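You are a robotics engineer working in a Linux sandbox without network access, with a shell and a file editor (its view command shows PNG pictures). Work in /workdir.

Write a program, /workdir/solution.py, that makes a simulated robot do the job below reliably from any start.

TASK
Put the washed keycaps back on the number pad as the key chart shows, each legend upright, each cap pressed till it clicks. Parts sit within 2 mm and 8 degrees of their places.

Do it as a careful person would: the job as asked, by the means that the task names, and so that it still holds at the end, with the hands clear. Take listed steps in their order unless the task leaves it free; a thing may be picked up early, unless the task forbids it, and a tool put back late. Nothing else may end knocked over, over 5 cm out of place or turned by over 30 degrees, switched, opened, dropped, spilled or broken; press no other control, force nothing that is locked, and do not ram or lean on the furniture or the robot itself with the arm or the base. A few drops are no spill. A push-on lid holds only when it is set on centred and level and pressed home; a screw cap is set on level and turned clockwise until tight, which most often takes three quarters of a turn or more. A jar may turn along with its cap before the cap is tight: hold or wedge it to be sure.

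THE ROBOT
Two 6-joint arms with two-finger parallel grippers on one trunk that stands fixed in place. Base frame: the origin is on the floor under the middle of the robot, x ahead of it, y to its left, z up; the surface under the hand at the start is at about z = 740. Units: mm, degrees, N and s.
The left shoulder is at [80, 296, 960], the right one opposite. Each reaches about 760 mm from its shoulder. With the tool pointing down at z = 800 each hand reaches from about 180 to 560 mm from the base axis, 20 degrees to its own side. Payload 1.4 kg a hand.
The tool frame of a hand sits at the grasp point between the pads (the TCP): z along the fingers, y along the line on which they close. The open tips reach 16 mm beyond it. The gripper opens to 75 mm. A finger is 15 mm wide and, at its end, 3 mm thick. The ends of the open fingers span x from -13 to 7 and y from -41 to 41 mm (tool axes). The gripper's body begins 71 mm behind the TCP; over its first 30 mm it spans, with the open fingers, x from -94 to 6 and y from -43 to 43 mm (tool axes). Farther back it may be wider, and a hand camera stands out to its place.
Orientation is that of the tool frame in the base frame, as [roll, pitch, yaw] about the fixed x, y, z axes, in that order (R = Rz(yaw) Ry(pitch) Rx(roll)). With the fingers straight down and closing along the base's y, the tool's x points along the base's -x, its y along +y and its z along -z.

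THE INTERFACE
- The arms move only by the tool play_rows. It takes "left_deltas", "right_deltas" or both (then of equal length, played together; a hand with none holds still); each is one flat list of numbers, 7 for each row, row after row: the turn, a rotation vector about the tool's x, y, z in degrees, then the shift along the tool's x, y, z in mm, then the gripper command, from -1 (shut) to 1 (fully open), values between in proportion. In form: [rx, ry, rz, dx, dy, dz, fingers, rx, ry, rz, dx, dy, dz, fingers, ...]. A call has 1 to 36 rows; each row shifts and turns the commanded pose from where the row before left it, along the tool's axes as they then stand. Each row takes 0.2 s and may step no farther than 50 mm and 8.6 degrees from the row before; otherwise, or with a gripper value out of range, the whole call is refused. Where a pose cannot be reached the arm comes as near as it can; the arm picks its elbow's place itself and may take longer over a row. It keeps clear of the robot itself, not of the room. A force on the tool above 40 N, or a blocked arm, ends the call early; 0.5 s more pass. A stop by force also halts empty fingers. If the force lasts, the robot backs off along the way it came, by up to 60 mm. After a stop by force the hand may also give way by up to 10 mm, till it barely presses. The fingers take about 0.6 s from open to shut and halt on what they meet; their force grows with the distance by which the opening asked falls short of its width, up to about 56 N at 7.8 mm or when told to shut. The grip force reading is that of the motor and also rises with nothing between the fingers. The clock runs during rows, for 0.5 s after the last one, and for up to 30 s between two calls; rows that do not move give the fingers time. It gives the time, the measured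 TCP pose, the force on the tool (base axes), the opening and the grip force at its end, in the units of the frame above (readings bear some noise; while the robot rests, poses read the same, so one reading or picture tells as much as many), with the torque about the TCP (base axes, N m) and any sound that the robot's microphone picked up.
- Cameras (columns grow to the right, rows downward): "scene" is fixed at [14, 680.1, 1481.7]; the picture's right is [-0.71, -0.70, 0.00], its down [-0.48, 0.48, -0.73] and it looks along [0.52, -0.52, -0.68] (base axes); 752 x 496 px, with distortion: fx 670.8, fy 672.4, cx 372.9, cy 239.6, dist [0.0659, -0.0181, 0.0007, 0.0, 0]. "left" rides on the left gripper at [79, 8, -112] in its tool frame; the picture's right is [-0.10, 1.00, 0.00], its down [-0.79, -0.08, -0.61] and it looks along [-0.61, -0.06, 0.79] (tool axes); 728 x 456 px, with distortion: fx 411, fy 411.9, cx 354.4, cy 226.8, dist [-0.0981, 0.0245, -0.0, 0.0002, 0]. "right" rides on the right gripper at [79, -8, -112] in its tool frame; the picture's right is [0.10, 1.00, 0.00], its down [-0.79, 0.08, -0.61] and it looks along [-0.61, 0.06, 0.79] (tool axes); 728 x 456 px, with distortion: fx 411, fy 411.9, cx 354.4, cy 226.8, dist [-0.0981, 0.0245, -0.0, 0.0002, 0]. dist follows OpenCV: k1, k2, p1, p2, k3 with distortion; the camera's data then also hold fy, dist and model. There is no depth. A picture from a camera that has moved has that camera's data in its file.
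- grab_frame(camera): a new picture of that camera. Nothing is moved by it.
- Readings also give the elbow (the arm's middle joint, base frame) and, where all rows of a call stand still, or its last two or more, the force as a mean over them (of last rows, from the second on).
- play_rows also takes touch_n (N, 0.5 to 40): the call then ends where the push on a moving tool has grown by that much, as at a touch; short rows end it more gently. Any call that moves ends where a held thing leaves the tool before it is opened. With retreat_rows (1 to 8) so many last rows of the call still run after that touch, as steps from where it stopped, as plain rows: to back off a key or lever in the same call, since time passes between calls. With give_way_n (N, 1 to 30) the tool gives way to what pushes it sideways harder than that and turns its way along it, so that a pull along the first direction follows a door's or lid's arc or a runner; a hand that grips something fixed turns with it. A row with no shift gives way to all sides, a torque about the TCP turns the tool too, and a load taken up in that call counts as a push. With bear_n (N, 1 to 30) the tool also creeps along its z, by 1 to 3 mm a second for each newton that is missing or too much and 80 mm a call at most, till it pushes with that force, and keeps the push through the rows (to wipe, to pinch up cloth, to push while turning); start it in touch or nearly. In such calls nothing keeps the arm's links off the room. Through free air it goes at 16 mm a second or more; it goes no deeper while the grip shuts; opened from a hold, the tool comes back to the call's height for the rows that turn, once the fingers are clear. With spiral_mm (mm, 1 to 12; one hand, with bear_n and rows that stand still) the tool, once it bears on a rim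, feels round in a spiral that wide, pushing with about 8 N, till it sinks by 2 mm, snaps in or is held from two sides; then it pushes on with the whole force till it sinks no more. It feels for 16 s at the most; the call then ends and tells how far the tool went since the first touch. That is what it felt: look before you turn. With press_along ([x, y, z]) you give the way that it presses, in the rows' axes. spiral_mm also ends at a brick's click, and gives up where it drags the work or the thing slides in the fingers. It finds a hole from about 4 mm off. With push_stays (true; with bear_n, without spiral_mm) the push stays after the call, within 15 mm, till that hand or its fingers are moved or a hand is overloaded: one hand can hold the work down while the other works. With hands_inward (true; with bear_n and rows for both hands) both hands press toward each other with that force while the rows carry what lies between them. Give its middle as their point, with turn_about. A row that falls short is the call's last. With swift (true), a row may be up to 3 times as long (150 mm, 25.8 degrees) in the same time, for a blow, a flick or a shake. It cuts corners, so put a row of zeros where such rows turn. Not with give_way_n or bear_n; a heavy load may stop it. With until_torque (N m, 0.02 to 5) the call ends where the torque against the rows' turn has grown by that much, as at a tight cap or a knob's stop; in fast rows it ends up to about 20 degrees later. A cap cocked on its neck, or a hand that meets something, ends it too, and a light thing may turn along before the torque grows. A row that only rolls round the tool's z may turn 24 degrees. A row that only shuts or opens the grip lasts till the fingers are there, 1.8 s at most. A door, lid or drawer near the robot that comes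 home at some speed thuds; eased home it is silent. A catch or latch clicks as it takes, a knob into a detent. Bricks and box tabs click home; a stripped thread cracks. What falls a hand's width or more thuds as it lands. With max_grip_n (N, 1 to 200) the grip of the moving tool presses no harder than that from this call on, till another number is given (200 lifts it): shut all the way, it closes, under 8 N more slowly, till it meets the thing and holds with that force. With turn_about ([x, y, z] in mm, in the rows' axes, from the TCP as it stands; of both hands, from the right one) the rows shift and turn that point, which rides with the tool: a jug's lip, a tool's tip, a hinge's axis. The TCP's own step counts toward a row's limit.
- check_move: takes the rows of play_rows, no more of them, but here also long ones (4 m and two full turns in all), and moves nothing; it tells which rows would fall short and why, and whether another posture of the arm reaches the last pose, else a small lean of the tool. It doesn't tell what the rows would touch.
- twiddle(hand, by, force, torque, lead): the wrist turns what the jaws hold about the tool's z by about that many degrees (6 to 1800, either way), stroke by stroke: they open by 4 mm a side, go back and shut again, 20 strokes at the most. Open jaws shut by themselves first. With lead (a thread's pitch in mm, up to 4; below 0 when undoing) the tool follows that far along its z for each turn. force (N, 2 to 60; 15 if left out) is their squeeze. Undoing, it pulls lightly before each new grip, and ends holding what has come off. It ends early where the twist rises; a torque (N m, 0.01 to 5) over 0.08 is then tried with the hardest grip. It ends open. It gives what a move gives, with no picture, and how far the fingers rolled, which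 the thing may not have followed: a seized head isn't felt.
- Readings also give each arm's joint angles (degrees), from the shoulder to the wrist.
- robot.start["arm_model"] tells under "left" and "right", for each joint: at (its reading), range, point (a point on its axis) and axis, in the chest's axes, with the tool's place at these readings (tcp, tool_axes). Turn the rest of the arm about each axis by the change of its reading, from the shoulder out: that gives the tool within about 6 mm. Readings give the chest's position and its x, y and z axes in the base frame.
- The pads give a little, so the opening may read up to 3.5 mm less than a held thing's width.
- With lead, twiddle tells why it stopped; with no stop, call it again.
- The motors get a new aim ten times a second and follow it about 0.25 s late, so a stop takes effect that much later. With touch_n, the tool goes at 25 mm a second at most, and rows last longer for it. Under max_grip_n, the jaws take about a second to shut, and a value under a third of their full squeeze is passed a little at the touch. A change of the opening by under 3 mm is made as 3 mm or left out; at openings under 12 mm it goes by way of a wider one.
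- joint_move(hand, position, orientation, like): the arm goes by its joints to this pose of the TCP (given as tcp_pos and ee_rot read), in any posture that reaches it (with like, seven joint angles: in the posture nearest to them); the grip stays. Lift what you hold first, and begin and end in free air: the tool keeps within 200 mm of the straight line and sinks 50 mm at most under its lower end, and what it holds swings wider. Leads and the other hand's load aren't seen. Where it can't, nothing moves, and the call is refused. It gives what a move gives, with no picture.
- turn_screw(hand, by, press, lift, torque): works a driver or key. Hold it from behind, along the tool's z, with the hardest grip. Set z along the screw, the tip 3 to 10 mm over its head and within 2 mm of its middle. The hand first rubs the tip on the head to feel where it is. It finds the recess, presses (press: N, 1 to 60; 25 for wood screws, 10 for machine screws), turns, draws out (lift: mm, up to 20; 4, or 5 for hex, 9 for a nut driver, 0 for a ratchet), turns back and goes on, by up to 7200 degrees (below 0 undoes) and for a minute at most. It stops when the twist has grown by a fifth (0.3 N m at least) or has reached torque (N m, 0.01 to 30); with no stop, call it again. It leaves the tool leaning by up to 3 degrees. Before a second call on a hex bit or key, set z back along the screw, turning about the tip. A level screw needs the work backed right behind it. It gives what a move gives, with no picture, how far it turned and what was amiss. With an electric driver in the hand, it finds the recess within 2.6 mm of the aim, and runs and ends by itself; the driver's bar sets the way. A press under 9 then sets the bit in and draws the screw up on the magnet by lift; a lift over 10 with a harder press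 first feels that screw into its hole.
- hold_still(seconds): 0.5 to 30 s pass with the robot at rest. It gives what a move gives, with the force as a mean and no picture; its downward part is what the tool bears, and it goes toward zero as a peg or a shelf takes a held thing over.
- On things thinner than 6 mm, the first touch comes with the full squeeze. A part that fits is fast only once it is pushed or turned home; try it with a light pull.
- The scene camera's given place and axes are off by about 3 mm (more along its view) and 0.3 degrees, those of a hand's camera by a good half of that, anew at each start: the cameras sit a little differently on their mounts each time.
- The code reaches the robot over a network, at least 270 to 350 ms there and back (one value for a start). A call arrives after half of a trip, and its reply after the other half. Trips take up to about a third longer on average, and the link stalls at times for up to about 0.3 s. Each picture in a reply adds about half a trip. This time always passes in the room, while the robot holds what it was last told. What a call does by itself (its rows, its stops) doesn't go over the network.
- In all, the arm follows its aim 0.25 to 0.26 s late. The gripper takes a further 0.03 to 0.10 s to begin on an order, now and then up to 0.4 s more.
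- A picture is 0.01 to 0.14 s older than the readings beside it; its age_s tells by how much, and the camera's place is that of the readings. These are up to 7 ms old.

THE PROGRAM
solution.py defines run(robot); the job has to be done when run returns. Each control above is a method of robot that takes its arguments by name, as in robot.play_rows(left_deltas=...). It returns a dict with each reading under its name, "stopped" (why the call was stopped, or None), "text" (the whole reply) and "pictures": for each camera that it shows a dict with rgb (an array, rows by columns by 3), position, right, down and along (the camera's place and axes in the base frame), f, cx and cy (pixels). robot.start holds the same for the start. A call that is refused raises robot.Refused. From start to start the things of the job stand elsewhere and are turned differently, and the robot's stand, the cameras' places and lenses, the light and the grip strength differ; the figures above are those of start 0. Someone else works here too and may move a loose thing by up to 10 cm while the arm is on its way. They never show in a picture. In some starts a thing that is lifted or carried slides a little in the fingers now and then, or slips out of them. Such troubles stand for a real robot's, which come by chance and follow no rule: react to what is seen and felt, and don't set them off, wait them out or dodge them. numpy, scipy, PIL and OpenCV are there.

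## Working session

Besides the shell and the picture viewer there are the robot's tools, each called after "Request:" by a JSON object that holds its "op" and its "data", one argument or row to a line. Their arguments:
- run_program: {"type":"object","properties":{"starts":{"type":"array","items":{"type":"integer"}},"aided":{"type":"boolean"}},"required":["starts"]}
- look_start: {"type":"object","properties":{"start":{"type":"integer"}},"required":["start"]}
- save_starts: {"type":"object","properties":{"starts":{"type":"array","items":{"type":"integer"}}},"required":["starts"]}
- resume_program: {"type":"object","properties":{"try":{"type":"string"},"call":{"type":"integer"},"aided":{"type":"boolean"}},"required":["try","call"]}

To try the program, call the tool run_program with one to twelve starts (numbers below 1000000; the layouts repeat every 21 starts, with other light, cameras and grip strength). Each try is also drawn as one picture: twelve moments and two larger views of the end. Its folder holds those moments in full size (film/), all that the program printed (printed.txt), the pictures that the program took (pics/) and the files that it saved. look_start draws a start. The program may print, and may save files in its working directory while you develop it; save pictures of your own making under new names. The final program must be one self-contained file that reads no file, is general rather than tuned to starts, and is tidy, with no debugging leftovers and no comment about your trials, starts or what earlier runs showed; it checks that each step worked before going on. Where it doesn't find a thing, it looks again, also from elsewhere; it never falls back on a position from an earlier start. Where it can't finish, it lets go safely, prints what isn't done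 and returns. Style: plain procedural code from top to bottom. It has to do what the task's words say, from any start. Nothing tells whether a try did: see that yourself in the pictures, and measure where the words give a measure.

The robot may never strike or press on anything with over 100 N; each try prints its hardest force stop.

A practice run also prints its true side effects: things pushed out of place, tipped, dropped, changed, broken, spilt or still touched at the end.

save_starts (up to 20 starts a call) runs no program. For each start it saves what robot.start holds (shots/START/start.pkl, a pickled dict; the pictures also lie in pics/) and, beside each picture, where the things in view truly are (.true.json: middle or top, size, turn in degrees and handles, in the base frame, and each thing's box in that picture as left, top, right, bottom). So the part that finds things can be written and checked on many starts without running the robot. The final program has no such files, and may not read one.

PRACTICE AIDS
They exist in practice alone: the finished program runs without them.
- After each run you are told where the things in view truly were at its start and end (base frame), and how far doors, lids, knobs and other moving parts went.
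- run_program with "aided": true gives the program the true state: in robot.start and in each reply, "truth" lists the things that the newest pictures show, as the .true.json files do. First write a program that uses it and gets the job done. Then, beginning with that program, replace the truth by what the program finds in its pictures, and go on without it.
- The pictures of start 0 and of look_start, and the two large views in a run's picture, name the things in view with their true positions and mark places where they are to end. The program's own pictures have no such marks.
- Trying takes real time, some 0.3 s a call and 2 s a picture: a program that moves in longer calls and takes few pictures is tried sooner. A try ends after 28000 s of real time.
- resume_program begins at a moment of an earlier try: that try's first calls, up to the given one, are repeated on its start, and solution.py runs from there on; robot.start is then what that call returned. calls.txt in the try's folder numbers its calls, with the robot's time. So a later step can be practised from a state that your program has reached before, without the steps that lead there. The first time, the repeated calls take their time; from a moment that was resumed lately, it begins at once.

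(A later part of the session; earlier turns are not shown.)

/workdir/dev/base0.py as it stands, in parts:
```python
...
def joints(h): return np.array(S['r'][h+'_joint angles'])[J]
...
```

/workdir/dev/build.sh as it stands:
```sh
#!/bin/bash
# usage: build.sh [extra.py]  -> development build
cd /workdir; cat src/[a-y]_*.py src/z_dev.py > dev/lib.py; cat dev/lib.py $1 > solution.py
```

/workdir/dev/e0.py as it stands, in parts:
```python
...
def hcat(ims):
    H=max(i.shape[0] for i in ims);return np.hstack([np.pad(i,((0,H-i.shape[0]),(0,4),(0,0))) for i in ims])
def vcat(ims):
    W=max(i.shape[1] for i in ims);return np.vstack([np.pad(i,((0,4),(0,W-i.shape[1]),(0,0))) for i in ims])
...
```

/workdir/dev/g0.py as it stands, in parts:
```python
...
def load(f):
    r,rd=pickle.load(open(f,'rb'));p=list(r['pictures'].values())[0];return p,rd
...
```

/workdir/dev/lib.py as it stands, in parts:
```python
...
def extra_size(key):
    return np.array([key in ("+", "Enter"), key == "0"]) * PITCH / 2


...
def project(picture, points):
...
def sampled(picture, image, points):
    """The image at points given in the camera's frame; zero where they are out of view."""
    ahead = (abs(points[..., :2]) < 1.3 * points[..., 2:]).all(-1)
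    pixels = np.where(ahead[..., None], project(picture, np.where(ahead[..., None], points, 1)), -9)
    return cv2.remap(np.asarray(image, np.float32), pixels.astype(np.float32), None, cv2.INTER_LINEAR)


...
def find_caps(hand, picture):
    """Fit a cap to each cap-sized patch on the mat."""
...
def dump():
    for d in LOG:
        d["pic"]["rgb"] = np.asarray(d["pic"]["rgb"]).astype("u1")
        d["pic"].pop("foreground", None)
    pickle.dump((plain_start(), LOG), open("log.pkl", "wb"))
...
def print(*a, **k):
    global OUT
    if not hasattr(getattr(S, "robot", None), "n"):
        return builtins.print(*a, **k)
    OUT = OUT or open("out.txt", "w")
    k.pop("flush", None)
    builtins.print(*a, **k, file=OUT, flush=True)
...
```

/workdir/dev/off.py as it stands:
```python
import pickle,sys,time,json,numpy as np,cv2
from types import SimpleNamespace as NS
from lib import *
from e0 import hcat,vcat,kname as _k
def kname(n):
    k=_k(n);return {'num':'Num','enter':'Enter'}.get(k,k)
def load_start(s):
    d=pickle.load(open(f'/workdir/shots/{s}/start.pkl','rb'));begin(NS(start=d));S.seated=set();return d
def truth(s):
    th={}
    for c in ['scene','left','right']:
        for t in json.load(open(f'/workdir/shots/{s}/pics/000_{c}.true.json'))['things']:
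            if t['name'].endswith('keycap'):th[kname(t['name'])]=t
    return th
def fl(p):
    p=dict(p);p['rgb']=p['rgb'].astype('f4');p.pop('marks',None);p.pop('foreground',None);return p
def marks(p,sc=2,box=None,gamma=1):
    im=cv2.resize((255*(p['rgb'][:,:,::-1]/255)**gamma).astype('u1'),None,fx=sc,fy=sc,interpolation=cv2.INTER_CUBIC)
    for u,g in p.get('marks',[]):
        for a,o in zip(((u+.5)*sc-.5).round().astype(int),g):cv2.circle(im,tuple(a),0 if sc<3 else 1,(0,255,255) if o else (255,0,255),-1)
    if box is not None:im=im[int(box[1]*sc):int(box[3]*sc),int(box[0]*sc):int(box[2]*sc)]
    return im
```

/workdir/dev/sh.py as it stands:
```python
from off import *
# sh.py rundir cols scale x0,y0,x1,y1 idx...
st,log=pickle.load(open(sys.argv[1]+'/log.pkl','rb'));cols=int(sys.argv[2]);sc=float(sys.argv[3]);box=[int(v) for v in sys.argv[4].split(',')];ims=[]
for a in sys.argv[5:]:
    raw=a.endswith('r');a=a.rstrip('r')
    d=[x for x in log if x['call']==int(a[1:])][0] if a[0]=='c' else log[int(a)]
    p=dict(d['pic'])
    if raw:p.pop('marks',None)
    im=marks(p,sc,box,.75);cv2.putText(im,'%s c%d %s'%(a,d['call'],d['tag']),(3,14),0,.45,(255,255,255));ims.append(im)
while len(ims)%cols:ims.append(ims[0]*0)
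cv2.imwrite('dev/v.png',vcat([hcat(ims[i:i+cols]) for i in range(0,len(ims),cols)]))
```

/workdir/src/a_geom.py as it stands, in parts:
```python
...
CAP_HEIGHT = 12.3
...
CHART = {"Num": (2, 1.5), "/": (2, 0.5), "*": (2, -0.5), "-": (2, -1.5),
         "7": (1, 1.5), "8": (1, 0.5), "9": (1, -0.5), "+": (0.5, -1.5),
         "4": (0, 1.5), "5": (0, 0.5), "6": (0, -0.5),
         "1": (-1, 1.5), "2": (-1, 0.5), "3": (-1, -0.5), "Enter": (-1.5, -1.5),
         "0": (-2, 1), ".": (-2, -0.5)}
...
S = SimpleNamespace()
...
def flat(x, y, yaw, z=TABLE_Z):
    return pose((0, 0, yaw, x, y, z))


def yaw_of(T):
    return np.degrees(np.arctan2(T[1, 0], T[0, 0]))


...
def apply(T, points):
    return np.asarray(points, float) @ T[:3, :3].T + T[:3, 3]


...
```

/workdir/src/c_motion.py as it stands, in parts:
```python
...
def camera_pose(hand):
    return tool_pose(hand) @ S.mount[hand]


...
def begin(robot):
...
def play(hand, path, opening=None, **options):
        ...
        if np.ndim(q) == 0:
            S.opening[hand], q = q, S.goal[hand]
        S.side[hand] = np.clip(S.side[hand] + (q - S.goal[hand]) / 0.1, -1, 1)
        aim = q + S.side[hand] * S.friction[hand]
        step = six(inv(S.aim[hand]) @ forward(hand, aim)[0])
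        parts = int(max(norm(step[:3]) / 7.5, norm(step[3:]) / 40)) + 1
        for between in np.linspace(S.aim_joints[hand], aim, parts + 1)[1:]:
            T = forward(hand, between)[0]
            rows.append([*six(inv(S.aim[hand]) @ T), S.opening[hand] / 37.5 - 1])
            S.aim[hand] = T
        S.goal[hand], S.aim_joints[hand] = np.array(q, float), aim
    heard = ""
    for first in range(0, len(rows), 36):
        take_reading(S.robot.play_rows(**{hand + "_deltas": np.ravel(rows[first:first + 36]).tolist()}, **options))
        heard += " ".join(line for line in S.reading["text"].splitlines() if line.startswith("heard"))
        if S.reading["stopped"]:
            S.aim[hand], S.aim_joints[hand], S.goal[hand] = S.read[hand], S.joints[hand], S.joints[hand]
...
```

Request:
{"op": "run_program", "data": {
  "starts": [15,14,3,7],
  "aided": true
}}

```text
start 15: the program ran to its end; ended at 101 s after 61 calls; force stops 0; side effects: none; picture: runs/015_start15/film.png
truly, at the start (base frame, mm): num lock keycap middle [300.0, 334.0, 746.0], turned -111.0 degrees; slash keycap middle [783.0, 333.0, 746.0], turned 94.0 degrees; star keycap middle [550.0, 269.0, 746.0], turned 32.0 degrees; minus keycap middle [467.0, -102.0, 746.0], turned 19.0 degrees; digit seven keycap middle [464.0, 270.0, 746.0], turned 61.0 degrees; digit eight keycap middle [678.0, 372.0, 746.0], turned -9.0 degrees; digit nine keycap middle [463.0, -44.0, 746.0], turned -16.0 degrees; plus keycap middle [300.0, 27.0, 746.0], turned 12.0 degrees; digit four keycap middle [378.0, 255.0, 746.0], turned -68.0 degrees; digit five keycap middle [367.0, 91.0, 746.0], turned 26.0 degrees; digit six keycap middle [359.0, 305.0, 746.0], turned 163.0 degrees;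 digit one keycap middle [423.0, -35.0, 746.0], turned 58.0 degrees; digit two keycap middle [337.0, 154.0, 746.0], turned -27.0 degrees; digit three keycap middle [520.0, -42.0, 746.0], turned 122.0 degrees; enter keycap middle [512.0, 462.0, 746.0], turned 159.0 degrees; digit zero keycap middle [586.0, -36.0, 746.0], turned -71.0 degrees
truly, at the end (base frame, mm): num lock keycap middle [300.0, 334.0, 746.0], turned -111.0 degrees; star keycap middle [550.0, 269.0, 746.0], turned 32.0 degrees; minus keycap middle [467.0, -102.0, 746.0], turned 19.0 degrees; digit seven keycap middle [464.0, 270.0, 746.0], turned 61.0 degrees; digit eight keycap middle [678.0, 372.0, 746.0], turned -9.0 degrees; digit nine keycap middle [463.0, -44.0, 746.0], turned -16.0 degrees; plus keycap middle [300.0, 27.0, 746.0], turned 12.0 degrees; digit four keycap middle [378.0, 255.0, 746.0], turned -68.0 degrees; digit five keycap middle [367.0, 91.0, 746.0], turned 26.0 degrees; digit six keycap middle [359.0, 305.0, 746.0], turned 163.0 degrees; digit one keycap middle [423.0, -35.0, 746.0], turned 58.0 degrees; digit two keycap middle [337.0, 154.0, 746.0], turned -27.0 degrees; digit three keycap middle [520.0, -42.0, 746.0], turned 122.0 degrees; enter keycap middle [512.0, 462.0, 746.0], turned 159.0 degrees; digit zero keycap middle [586.0, -36.0, 746.0], turned -71.0 degrees; decimal point keycap middle [563.0, -109.0, 746.0], turned -100.0 degrees

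start 14: the program ran to its end; ended at 106 s after 61 calls; force stops 0; side effects: none; picture: runs/015_start14/film.png
truly, at the start (base frame, mm): num lock keycap middle [507.0, 236.0, 746.0], turned 80.0 degrees; slash keycap middle [650.0, 358.0, 746.0], turned 82.0 degrees; star keycap middle [381.0, 191.0, 746.0], turned 101.0 degrees; minus keycap middle [481.0, -131.0, 746.0], turned -155.0 degrees; digit seven keycap middle [620.0, 140.0, 746.0], turned 172.0 degrees; digit eight keycap middle [334.0, 277.0, 746.0], turned -40.0 degrees; digit nine keycap middle [458.0, 239.0, 746.0], turned -103.0 degrees; plus keycap middle [568.0, 4.0, 746.0], turned 65.0 degrees; digit four keycap middle [327.0, 121.0, 746.0], turned 64.0 degrees; digit five keycap middle [428.0, 149.0, 746.0], turned -66.0 degrees; digit six keycap middle [517.0, 444.0, 746.0], turned 75.0 degrees; digit one keycap middle [722.0, 426.0, 746.0], turned -17.0 degrees; digit two keycap middle [632.0, 90.0, 746.0], turned 139.0 degrees; digit three keycap middle [364.0, 236.0, 746.0], turned -17.0 degrees; enter keycap middle [517.0, 318.0, 746.0], turned 65.0 degrees; digit zero keycap middle [466.0, 54.0, 746.0], turned 132.0 degrees
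truly, at the end (base frame, mm): num lock keycap middle [507.0, 236.0, 746.0], turned 80.0 degrees; slash keycap middle [650.0, 358.0, 746.0], turned 82.0 degrees; star keycap middle [381.0, 191.0, 746.0], turned 101.0 degrees; minus keycap middle [481.0, -131.0, 746.0], turned -155.0 degrees; digit seven keycap middle [620.0, 140.0, 746.0], turned 172.0 degrees; digit eight keycap middle [334.0, 277.0, 746.0], turned -40.0 degrees; digit nine keycap middle [458.0, 239.0, 746.0], turned -103.0 degrees; plus keycap middle [568.0, 4.0, 746.0], turned 65.0 degrees; digit four keycap middle [327.0, 121.0, 746.0], turned 64.0 degrees; digit five keycap middle [428.0, 149.0, 746.0], turned -66.0 degrees; digit six keycap middle [517.0, 444.0, 746.0], turned 75.0 degrees; digit one keycap middle [722.0, 426.0, 746.0], turned -17.0 degrees; digit two keycap middle [632.0, 90.0, 746.0], turned 139.0 degrees; digit three keycap middle [364.0, 236.0, 746.0], turned -17.0 degrees; enter keycap middle [517.0, 318.0, 746.0], turned 65.0 degrees; digit zero keycap middle [466.0, 54.0, 746.0], turned 132.0 degrees
truly, parts that move: enter switch stem slides from 0 (shut) to 3 (open) mm: -0 at the start, -0 to -0 on the way, -0 at the end; digit one switch stem slides from 0 (shut) to 3 (open) mm: -0 at the start, -0 to -0 on the way, -0 at the end; decimal point switch stem slides from 0 (shut) to 3 (open) mm: -0 at the start, -0 to -0 on the way, -0 at the end; digit three switch stem slides from 0 (shut) to 3 (open) mm: -0 at the start, -0 to -0 on the way, -0 at the end; plus switch stem slides from 0 (shut) to 3 (open) mm: -0 at the start, -0 to -0 on the way, -0 at the end; minus switch stem slides from 0 (shut) to 3 (open) mm: -0 at the start, -0 to -0 on the way, -0 at the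 end; digit zero switch stem slides from 0 (shut) to 3 (open) mm: -0 at the start, -0 to -0 on the way, -0 at the end

start 3: the program ran to its end; ended at 103 s after 61 calls; force stops 0; side effects: none; picture: runs/015_start3/film.png
truly, at the start (base frame, mm): num lock keycap middle [429.0, 182.0, 746.0], turned -167.0 degrees; slash keycap middle [435.0, 132.0, 746.0], turned -103.0 degrees; star keycap middle [298.0, 193.0, 746.0], turned 87.0 degrees; minus keycap middle [413.0, -57.0, 746.0], turned 49.0 degrees; digit seven keycap middle [579.0, -160.0, 746.0], turned -26.0 degrees; digit eight keycap middle [391.0, 293.0, 746.0], turned -167.0 degrees; digit nine keycap middle [388.0, 112.0, 746.0], turned -131.0 degrees; plus keycap middle [612.0, -52.0, 746.0], turned -164.0 degrees; digit four keycap middle [581.0, 267.0, 746.0], turned 112.0 degrees; digit five keycap middle [323.0, -33.0, 746.0], turned -84.0 degrees; digit six keycap middle [713.0, 331.0, 746.0], turned -90.0 degrees; digit one keycap middle [544.0, 307.0, 746.0], turned -90.0 degrees; digit two keycap middle [565.0, -72.0, 746.0], turned -18.0 degrees; digit three keycap middle [561.0, 195.0, 746.0], turned 53.0 degrees; enter keycap middle [477.0, 269.0, 746.0], turned -22.0 degrees; digit zero keycap middle [355.0, -139.0, 746.0], turned 115.0 degrees
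truly, at the end (base frame, mm): num lock keycap middle [429.0, 182.0, 746.0], turned -167.0 degrees; slash keycap middle [435.0, 132.0, 746.0], turned -103.0 degrees; star keycap middle [298.0, 193.0, 746.0], turned 87.0 degrees; minus keycap middle [413.0, -57.0, 746.0], turned 49.0 degrees; digit seven keycap middle [579.0, -160.0, 746.0], turned -26.0 degrees; digit eight keycap middle [391.0, 293.0, 746.0], turned -167.0 degrees; digit nine keycap middle [388.0, 112.0, 746.0], turned -131.0 degrees; plus keycap middle [612.0, -52.0, 746.0], turned -164.0 degrees; digit four keycap middle [581.0, 267.0, 746.0], turned 112.0 degrees; digit five keycap middle [323.0, -33.0, 746.0], turned -84.0 degrees; digit six keycap middle [713.0, 331.0, 746.0], turned -90.0 degrees; digit one keycap middle [544.0, 307.0, 746.0], turned -90.0 degrees; digit two keycap middle [565.0, -72.0, 746.0], turned -18.0 degrees; digit three keycap middle [561.0, 195.0, 746.0], turned 53.0 degrees; enter keycap middle [477.0, 269.0, 746.0], turned -22.0 degrees; digit zero keycap middle [355.0, -139.0, 746.0], turned 115.0 degrees

start 7: the program crashed; ended at 0 s after 1 calls; force stops 0; side effects: none; picture: runs/015_start7/film.png
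truly, at the start (base frame, mm): num lock keycap middle [560.0, 278.0, 746.0], turned 55.0 degrees; slash keycap middle [334.0, 292.0, 746.0], turned 87.0 degrees; star keycap middle [513.0, 258.0, 746.0], turned -87.0 degrees; minus keycap middle [426.0, 108.0, 746.0], turned 17.0 degrees; digit eight keycap middle [307.0, 217.0, 746.0], turned 42.0 degrees; digit nine keycap middle [340.0, -41.0, 746.0], turned -179.0 degrees; plus keycap middle [405.0, 158.0, 746.0], turned -102.0 degrees; digit four keycap middle [468.0, 394.0, 746.0], turned -148.0 degrees; digit five keycap middle [594.0, 2.0, 746.0], turned 116.0 degrees; digit six keycap middle [518.0, -19.0, 746.0], turned -138.0 degrees; digit one keycap middle [627.0, 416.0, 746.0], turned 178.0 degrees; digit two keycap middle [509.0, 369.0, 746.0], turned 118.0 degrees; digit three keycap middle [360.0, 77.0, 746.0], turned -176.0 degrees; enter keycap middle [487.0, 48.0, 746.0], turned -85.0 degrees; digit zero keycap middle [400.0, 215.0, 746.0], turned 17.0 degrees; decimal point keycap middle [588.0, -141.0, 746.0], turned -9.0 degrees
truly, at the end (base frame, mm): num lock keycap middle [560.0, 278.0, 746.0], turned 55.0 degrees; slash keycap middle [334.0, 292.0, 746.0], turned 87.0 degrees; star keycap middle [513.0, 258.0, 746.0], turned -87.0 degrees; minus keycap middle [426.0, 108.0, 746.0], turned 17.0 degrees; digit eight keycap middle [307.0, 217.0, 746.0], turned 42.0 degrees; digit nine keycap middle [340.0, -41.0, 746.0], turned -179.0 degrees; plus keycap middle [405.0, 158.0, 746.0], turned -102.0 degrees; digit four keycap middle [468.0, 394.0, 746.0], turned -148.0 degrees; digit five keycap middle [594.0, 2.0, 746.0], turned 116.0 degrees; digit six keycap middle [518.0, -19.0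, 746.0], turned -138.0 degrees; digit one keycap middle [627.0, 416.0, 746.0], turned 178.0 degrees; digit two keycap middle [509.0, 369.0, 746.0], turned 118.0 degrees; digit three keycap middle [360.0, 77.0, 746.0], turned -176.0 degrees; enter keycap middle [487.0, 48.0, 746.0], turned -85.0 degrees; digit zero keycap middle [400.0, 215.0, 746.0], turned 17.0 degrees; decimal point keycap middle [588.0, -141.0, 746.0], turned -9.0 degrees
Traceback (most recent call last):
  File "solution.py", line 721, in run
    try:main(robot)
        ~~~~^^^^^^^
  File "solution.py", line 695, in main
    park('right');found=False
    ~~~~^^^^^^^^^
  File "solution.py", line 694, in <lambda>
    park=lambda h:travel(h,polar(h,40 if h=='left' else -40,270)@grip_pose(0,0,230))
                  ~~~~~~^^^^^^^^^^^^^^^^^^^^^^^^^^^^^^^^^^^^^^^^^^^^^^^^^^^^^^^^^^^^
  File "solution.py", line 483, in travel
    return play(hand, eased(start, q, int((abs(q - start) / (4, 4, 5, 5, 6, 7)).max()) + 2), opening)
  File "solution.py", line 460, in play
    take_reading(S.robot.play_rows(**{hand + "_deltas": np.ravel(rows[first:first + 36]).tolist()}, **options))
                 ~~~~~~~~~~~~~~~~~^^^^^^^^^^^^^^^^^^^^^^^^^^^^^^^^^^^^^^^^^^^^^^^^^^^^^^^^^^^^^^^^^^^^^^^^^^^^
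  File "solution.py", line 648, in call
    r = getattr(self.r, name)(**k)
Refused: 1.0053333333333332 is not a number from -1 to 1
```

```bash
cd /workdir; grep -v '^   #' runs/015_start15/out.txt | cut -c1-220 | head -30; rm -f dev/v.png; python3 dev/sh.py runs/015_start15 3 .7 0,0,728,456 0r 1r 2r 3r 4r 5r 6r 7r 8r
```

```text
search 0.7711340206185567 374
[('1', 0.94, 741), ('1', 0.89, 741), ('+', 0.52, 739), ('1', 0.82, 739)]
pad 0.85 737 [ 0.49 -0.33  0.33  3.    3.1  -0.72]
[('1', 0.77, 740), ('1', 0.71, 737), ('-', 0.94, 739), ('1', 0.94, 739), ('0', 0.86, 739)]
pad 0.77 597 [ 0.23  0.26 -0.   -3.48 -0.17 -2.89]
[('-', 0.74, 739), ('1', 1.0, 740)]
pad 0.00 0 [-0.  0.  0.  0.  0.  0.]
[('Enter', 1.0, 740), ('1', 0.88, 739), ('-', 0.85, 740)]
pad 0.00 0 [-0.  0.  0.  0.  0.  0.]
[('1', 0.39, 741), ('-', 1.0, 740), ('Enter', 1.0, 741)]
pad 0.88 603 [ 0.06  0.38 -0.02 -2.67  1.46 -0.94]
[('1', 0.94, 739), ('Enter', 1.0, 742), ('-', 0.64, 740), ('0', 0.94, 740)]
pad 0.87 372 [ 0.16  0.47  0.17 -1.19  2.8  -4.28]
[('-', 0.59, 739), ('1', 0.52, 738), ('1', 0.82, 742), ('1', 0.84, 739)]
pad 0.00 0 [ 0. -0. -0.  0. -0.  0.]
[('1', 0.96, 740), ('1', 1.0, 741), ('1', 0.88, 742), ('1', 0.97, 740), ('1', 0.8, 740), ('0', 0.0, 740)]
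pad 0.79 119 [ 1.26 -2.77  0.4  11.65  3.52  9.79]
[('1', 0.97, 742)]
pad 0.00 0 [-0.  0. -0. -0. -0. -0.]
[]
pad 0.63 42 [-2.24 -0.37  0.11  1.76  3.8  12.77]
[('+', 0.86, 742), ('-', 0.67, 740), ('1', 0.9, 739), ('1', 0.93, 740), ('1', 0.94, 741), ('1', 0.87, 742), ('1', 0.92, 742), ('+', 0.27, 740), ('1', 0.67, 740), ('1', 0.5, 741)]
pad 0.89 380 [ 2.52 -2.62  0.62  8.45 12.92 13.62]
[('1', 0.9, 740), ('1', 0.81, 740), ('1', 0.94, 740), ('1', 1.0, 740), ('0', 1.0, 741), ('+', 0.29, 741), ('1', 0.96, 739), ('-', 0.82, 740)]
pad 0.00 0 [-0.  0.  0.  0.  0.  0.]
[('1', 0.31, 739), ('1', 0.81, 739), ('0', 0.96, 738)]
pad 0.59 59 [-1.11  1.62 -0.71 -4.85 -8.71  3.9 ]
[('1', 0.97, 740), ('-', 0.95, 740), ('1', 0.83, 738), ('1', 0.94, 739), ('+', 0.6, 742), ('1', 0.76, 741)]
```

View /workdir/dev/v.png

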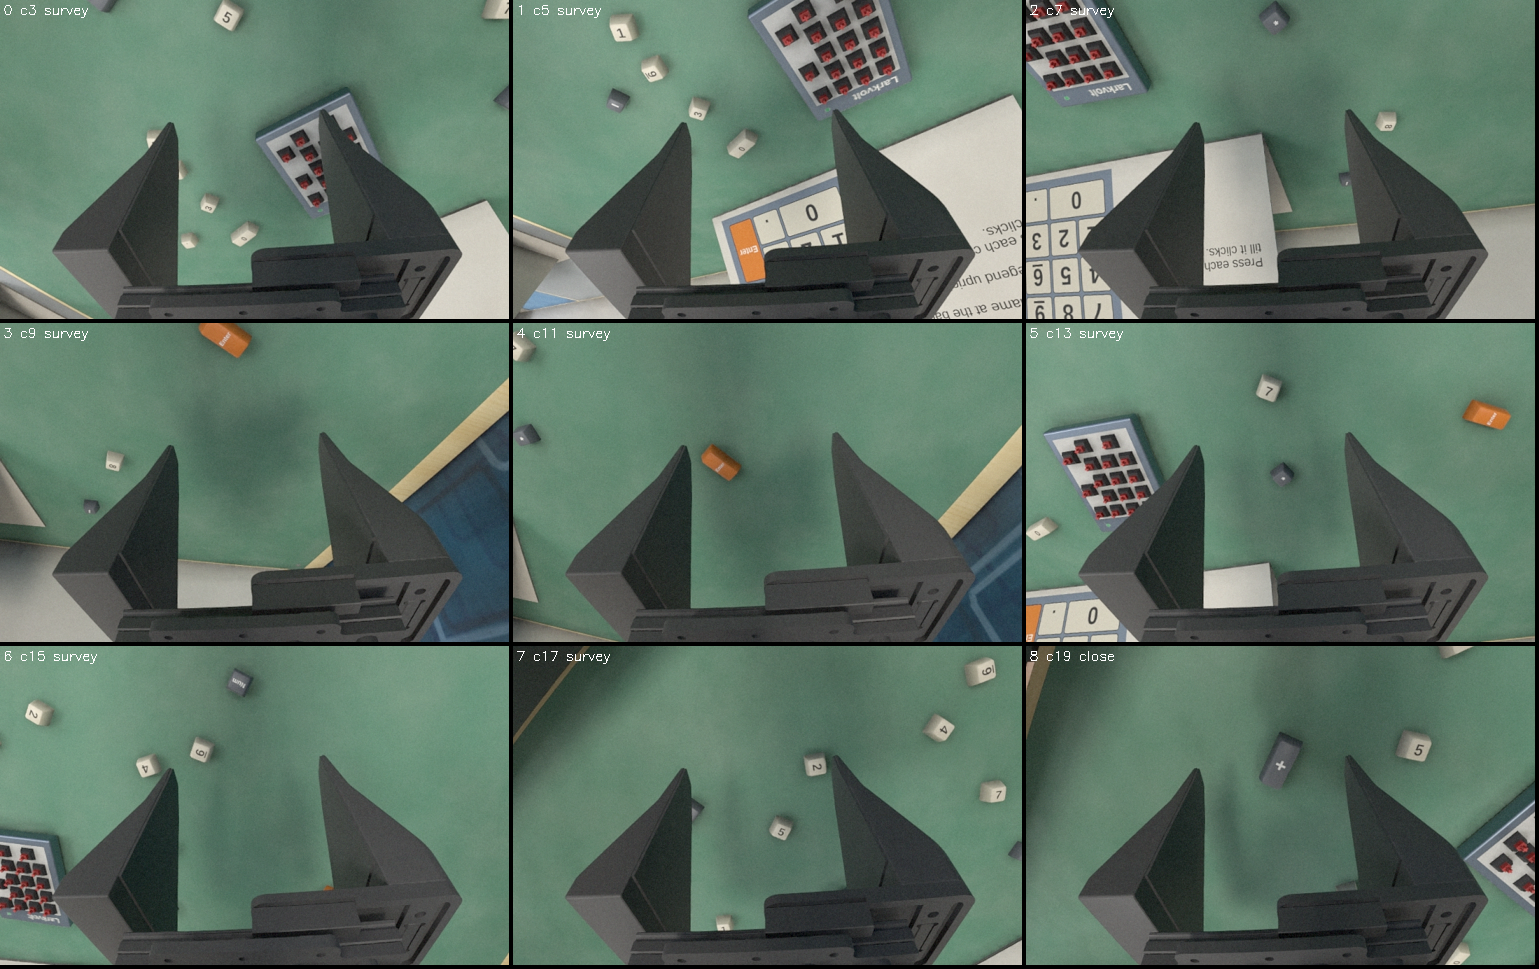

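```bash
cd /workdir && sed -i 's|S.opening\[hand\] / 37.5 - 1|min(S.opening[hand] / 37.5 - 1, 1)|' src/c_motion.py && dev/build.sh && cat >> dev/off.py <<'E'
def load_run(run):
    st,log=pickle.load(open(f'/workdir/runs/{run}/log.pkl','rb'));begin(NS(start=st));return log
def use(d):
    h=d['h'];S.reading=d['r'];S.state=d['state'].copy();S.mount[h]=d['mount'];S.read[h]=d['read'];S.joints[h]=d['q'];S.seated=set(d['seated']);return h,fl(d['pic'])
E
cat > dev/l1.py <<'E'
from off import *
out=[]
for run in sys.argv[1:]:
    log=load_run(run);th={}
    for d in log:
        for t in d['truth']:
            if 'keycap' in t['name']:th[kname(t['name'])]=t
    print(run,len(th))
    for i,d in enumerate(log):
        h,p=use(d)
        for c in find_caps(h,p):
            F=camera_pose(h)@c.T;k=min(th,key=lambda k:norm(th[k]['centre'][:2]-F[:2,3]));e=norm(th[k]['centre'][:2]-F[:2,3])
            dy=th[k]['yaw']+90-yaw_of(F);r=round(dy/90)*90
            out.append(dict(run=run,i=i,key=k,kind=c.kind,err=e,dyaw=dy-r,rot=r%360,T=c.T,share=c.share,count=c.count,overlap=c.overlap))
pickle.dump(out,open('dev/det.pkl','wb'));print(len(out))
E
python3 dev/l1.py 015_start15 015_start14 015_start3; cat > dev/l2.py <<'E'
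from off import *
det=pickle.load(open('dev/det.pkl','rb'));logs={r:pickle.load(open(f'runs/{r}/log.pkl','rb'))[1] for r in {d['run'] for d in det}}
g=np.arange(-63.5,64)/8;X,Y=np.meshgrid(-g,-g,indexing='ij');M={}
for d in det:
    if d['share']<.8 or d['err']>25 or abs(d['dyaw'])>8:continue
    k=d['key'];T=d['T']@flat(0,0,d['rot'],0);p=fl(logs[d['run']][d['i']]['pic'])
    if extra_size(k).any()!=extra_size(d['kind']).any():continue
    P=apply(T,np.dstack([X,Y,X*0+CAP_HEIGHT]));u=project(p,P);a=cv2.contourArea(u[[0,0,-1,-1],[0,-1,-1,0]].astype('f4'))/256
    if u.min()<0 or u[...,0].max()>727:continue
    im=sampled(p,p['rgb'].mean(2),P);im/=np.median(im[24:-24,24:-24]);w=a**3
    m=M.setdefault(k,[0,0,0,0]);m[0]+=w*im;m[1]+=w;m[2]+=1;m[3]=max(m[3],a)
ims=[]
for k in CHART:
    im=M[k][0]/M[k][1];c=im[16:-16,16:-16];im=np.clip((im-c.min())/(c.max()-c.min()),0,1);print(k,M[k][2],round(M[k][3],1),end='; ')
    im=cv2.cvtColor(cv2.resize((im*255).astype('u1'),None,fx=2,fy=2),cv2.COLOR_GRAY2BGR)
    for t in range(-6,7,2):
        for s in range(-6,7,2):cv2.circle(im,(128+16*t,128+16*s),1,(0,0,255) if s or t else (0,255,0),-1)
    ims.append(im)
ims.append(ims[0]*0);cv2.imwrite('dev/v.png',vcat([hcat(ims[i:i+6]) for i in(0,6,12)]));pickle.dump({k:M[k][0]/M[k][1] for k in M},open('dev/means.pkl','wb'))
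E
rm dev/v.png; python3 dev/l2.py
```

```text
015_start15 17
015_start14 17
015_start3 16
394
Num 6 4.6; / 10 3.7; * 2 2.2; - 10 5.5; 7 14 4.5; 8 11 5.4; 9 17 6.2; + 11 6.0; 4 17 4.4; 5 21 6.2; 6 12 5.2; 1 14 5.9; 2 17 6.7; 3 21 5.2; Enter 18 4.3; 0 20 5.8; . 10 3.6; 
```

View /workdir/dev/v.png

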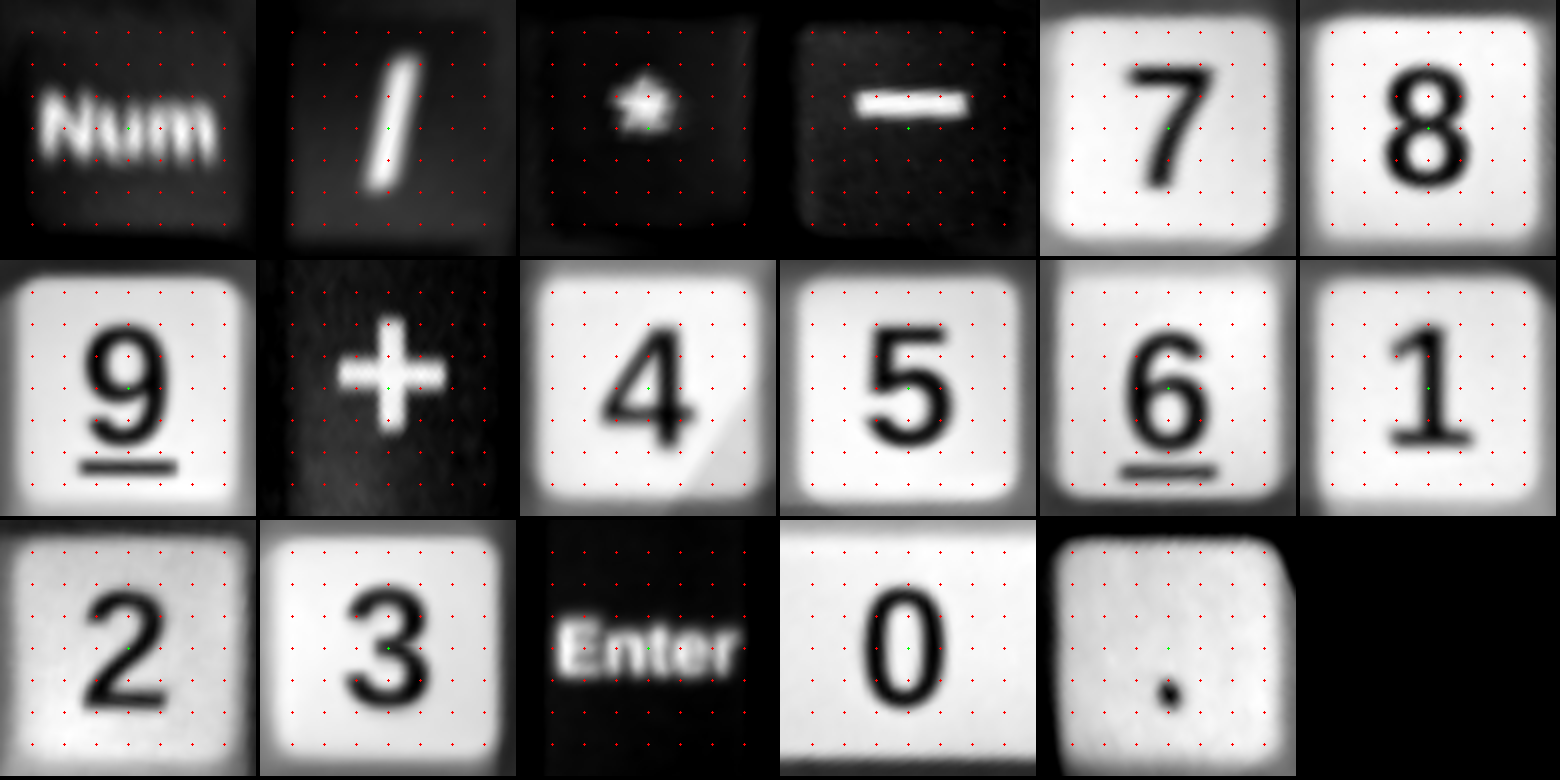

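```bash
cd /workdir; ls; ls src dev runs; cat dev/build.sh; cat src/a_geom.py
```

```text
dev
pics
runs
shots
solution.py
src
start0
dev:
Ts.pkl
W.pkl
a1.py
a2.py
a3.py
a4.py
a5.py
a6.py
base0.py
build.sh
det.pkl
e0.py
ex.py
f1.py
f2.py
f3.py
fing.pkl
g0.py
g1.py
g2.py
g3.py
g4.py
g5.py
g6.py
g7.py
g8.py
kin0.py
l1.py
l2.py
lib.py
m.pkl
m0.png
m1.png
means.pkl
mont.py
off.py
pad.pkl
plot.py
plotlib.py
q.pkl
s2.png
s7.png
sh.py
sum.py
t1.py
t2.py
t3.py
t4.py
t5.py
t6.py
t7.py
v.png
x1.py
x2.py
x3.py
xl.py

runs:
002_start1
003_start0
004_start0
005_start0
006_start0
006_start1
007_start0
008_start0
009_start0
010_start0
011_start0
012_start0
013_start0
014_start14
014_start15
014_start3
015_start14
015_start15
015_start3
015_start7

src:
a_geom.py
b_edges.py
c_motion.py
d_see.py
z_dev.py
#!/bin/bash
# usage: build.sh [extra.py]  -> development build
cd /workdir; cat src/[a-y]_*.py src/z_dev.py > dev/lib.py; cat dev/lib.py $1 > solution.py
"""Put the keycaps back on the number pad, guided by the hand cameras.

Units are mm and degrees. Poses are 4 x 4 matrices. A cap's frame sits in the middle
of its underside, x towards the top of its legend; the pad's frame sits on the table
under the middle of the keys, x towards the maker's name.
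"""
from types import SimpleNamespace

import cv2
import numpy as np
from numpy.linalg import inv, norm
from scipy.ndimage import gaussian_filter1d

TABLE_Z = 740.0
PITCH = 19.05
PLATE_Z = 16.0
STEM_TOP = 28.3
SEAT_Z = 24.0
CAP_HEIGHT = 12.3

# The key chart: row (towards the back) and column (towards the left), in key pitches.
CHART = {"Num": (2, 1.5), "/": (2, 0.5), "*": (2, -0.5), "-": (2, -1.5),
         "7": (1, 1.5), "8": (1, 0.5), "9": (1, -0.5), "+": (0.5, -1.5),
         "4": (0, 1.5), "5": (0, 0.5), "6": (0, -0.5),
         "1": (-1, 1.5), "2": (-1, 0.5), "3": (-1, -0.5), "Enter": (-1.5, -1.5),
         "0": (-2, 1), ".": (-2, -0.5)}

MAT, CASE, PLATE, BLACK, RED, LIGHT, DARK, ORANGE, FINGER = range(9)
COLOURS = np.array([(62, 108, 78), (60, 74, 92), (130, 138, 132), (22, 26, 28), (125, 35, 35),
                    (135, 138, 115), (45, 54, 62), (160, 85, 25), (38, 42, 40)], float)

HANDS = ("left", "right")
JOINTS = [0, 1, 3, 4, 5, 6]
FRICTION = np.array([0.38, 1.4, 0.55, 0.55, 0.45, 0.45])
SHOULDER_OUT, UPPER_ARM, FOREARM, WRIST_LINK, WRIST, STRAIGHT_ELBOW = 20, 264, 252.2, 74, (-44, 0, -166.25), 13.76
MOUNT = {"left": (-28.46, -31.36, 91.76, 79, 8, -112), "right": (-30.59, -27.72, 81.1, 79, -8, -112)}

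S = SimpleNamespace()


# ---------------------------------------------------------------- poses

def turn(vector):
    return cv2.Rodrigues(np.radians(np.asarray(vector, float)))[0]


def turn_vector(R):
    sine = np.array([R[2, 1] - R[1, 2], R[0, 2] - R[2, 0], R[1, 0] - R[0, 1]]) / 2
    size, cosine = norm(sine), (np.trace(R) - 1) / 2
    if cosine < -0.99:
        return np.degrees(cv2.Rodrigues(np.ascontiguousarray(R))[0].ravel())
    return np.degrees(sine * (np.arctan2(size, cosine) / size if size > 1e-9 else 1))


def frame(R, position):
    T = np.eye(4)
    T[:3, :3], T[:3, 3] = R, position
    return T


def pose(six):
    return frame(turn(six[:3]), six[3:])


def six(T):
    return np.r_[turn_vector(T[:3, :3]), T[:3, 3]]


def shift(x, y, z):
    return frame(np.eye(3), (x, y, z))


def flat(x, y, yaw, z=TABLE_Z):
    return pose((0, 0, yaw, x, y, z))


def yaw_of(T):
    return np.degrees(np.arctan2(T[1, 0], T[0, 0]))


def wrap(angle, period=360):
    return (angle + period / 2) % period - period / 2


def apply(T, points):
    return np.asarray(points, float) @ T[:3, :3].T + T[:3, 3]


def difference(A, B):
    """The turn and the shift, in the outer frame, that take pose B to pose A."""
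    return np.r_[turn_vector(A[:3, :3] @ B[:3, :3].T), A[:3, 3] - B[:3, 3]]


def moved(T, change):
    return frame(turn(change[:3]) @ T[:3, :3], T[:3, 3] + change[3:])


# ---------------------------------------------------------------- arm kinematics

def forward(hand, q):
    """The tool's pose at joint angles q, and its change for a degree of each joint."""
    model = S.robot.start["arm_model"][hand]
    R, t, points, axes = np.eye(3), np.array(S.robot.start["chest position"]), [], []
    for angle, i in zip(q, JOINTS):
        axis, point = np.array(model["axis"][i]), np.array(model["point"][i])
        axis /= norm(axis)
        points.append(R @ point + t)
        axes.append(R @ axis)
        step = turn(axis * (angle - model["at"][i]))
        t, R = t + R @ (point - step @ point), R @ step
    u, _, v = np.linalg.svd(R @ np.array(model["tool_axes"]).T)
    T = frame(u @ v, R @ model["tcp"] + t)
    return T, np.c_[axes, np.radians(np.cross(axes, T[:3, 3] - points))].T


def arm_base(hand):
    return np.add(S.robot.start["chest position"], S.robot.start["arm_model"][hand]["point"][0]) * (1, 1, 0)


def inverse(hand, T):
    """Joint angles for a tool pose, elbow up. Beyond its reach the arm points at the pose."""
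    mirror = 1 if hand == "left" else -1
    wrist = apply(T, WRIST) - arm_base(hand)
    heading = np.degrees(np.arctan2(wrist[1], wrist[0]))
    M = turn((0, 0, -heading)) @ T[:3, :3] * (-1, 1, -1)
    pitch, side, roll = np.arctan2(M[0, 2], M[2, 2]), -np.arcsin(M[1, 2]), np.arctan2(M[1, 0], M[1, 1])
    out = norm(wrist[:2]) + WRIST_LINK * np.sin(pitch) - SHOULDER_OUT
    up = wrist[2] + WRIST_LINK * np.cos(pitch) - S.robot.start["chest position"][2]
    bend = np.arccos(np.clip((out ** 2 + up ** 2 - UPPER_ARM ** 2 - FOREARM ** 2) / (2 * UPPER_ARM * FOREARM), -1, 1))
    lean = np.arctan2(out, up) - np.arctan2(FOREARM * np.sin(bend), UPPER_ARM + FOREARM * np.cos(bend))
    lean, bend, pitch, side, roll = np.degrees([lean, bend, pitch, side, roll])
    bend += STRAIGHT_ELBOW
    return np.array([-mirror * heading, lean, bend, 180 + pitch - lean - bend, 90 + mirror * side, mirror * roll])


def read_pose(reply, hand):
    roll, pitch, yaw = reply[hand + "_ee_rot"]
    return frame(turn((0, 0, yaw)) @ turn((0, pitch, 0)) @ turn((roll, 0, 0)), reply[hand + "_tcp_pos"])


def read_camera(picture):
    return frame(np.c_[picture["right"], picture["down"], picture["along"]], picture["position"])
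```

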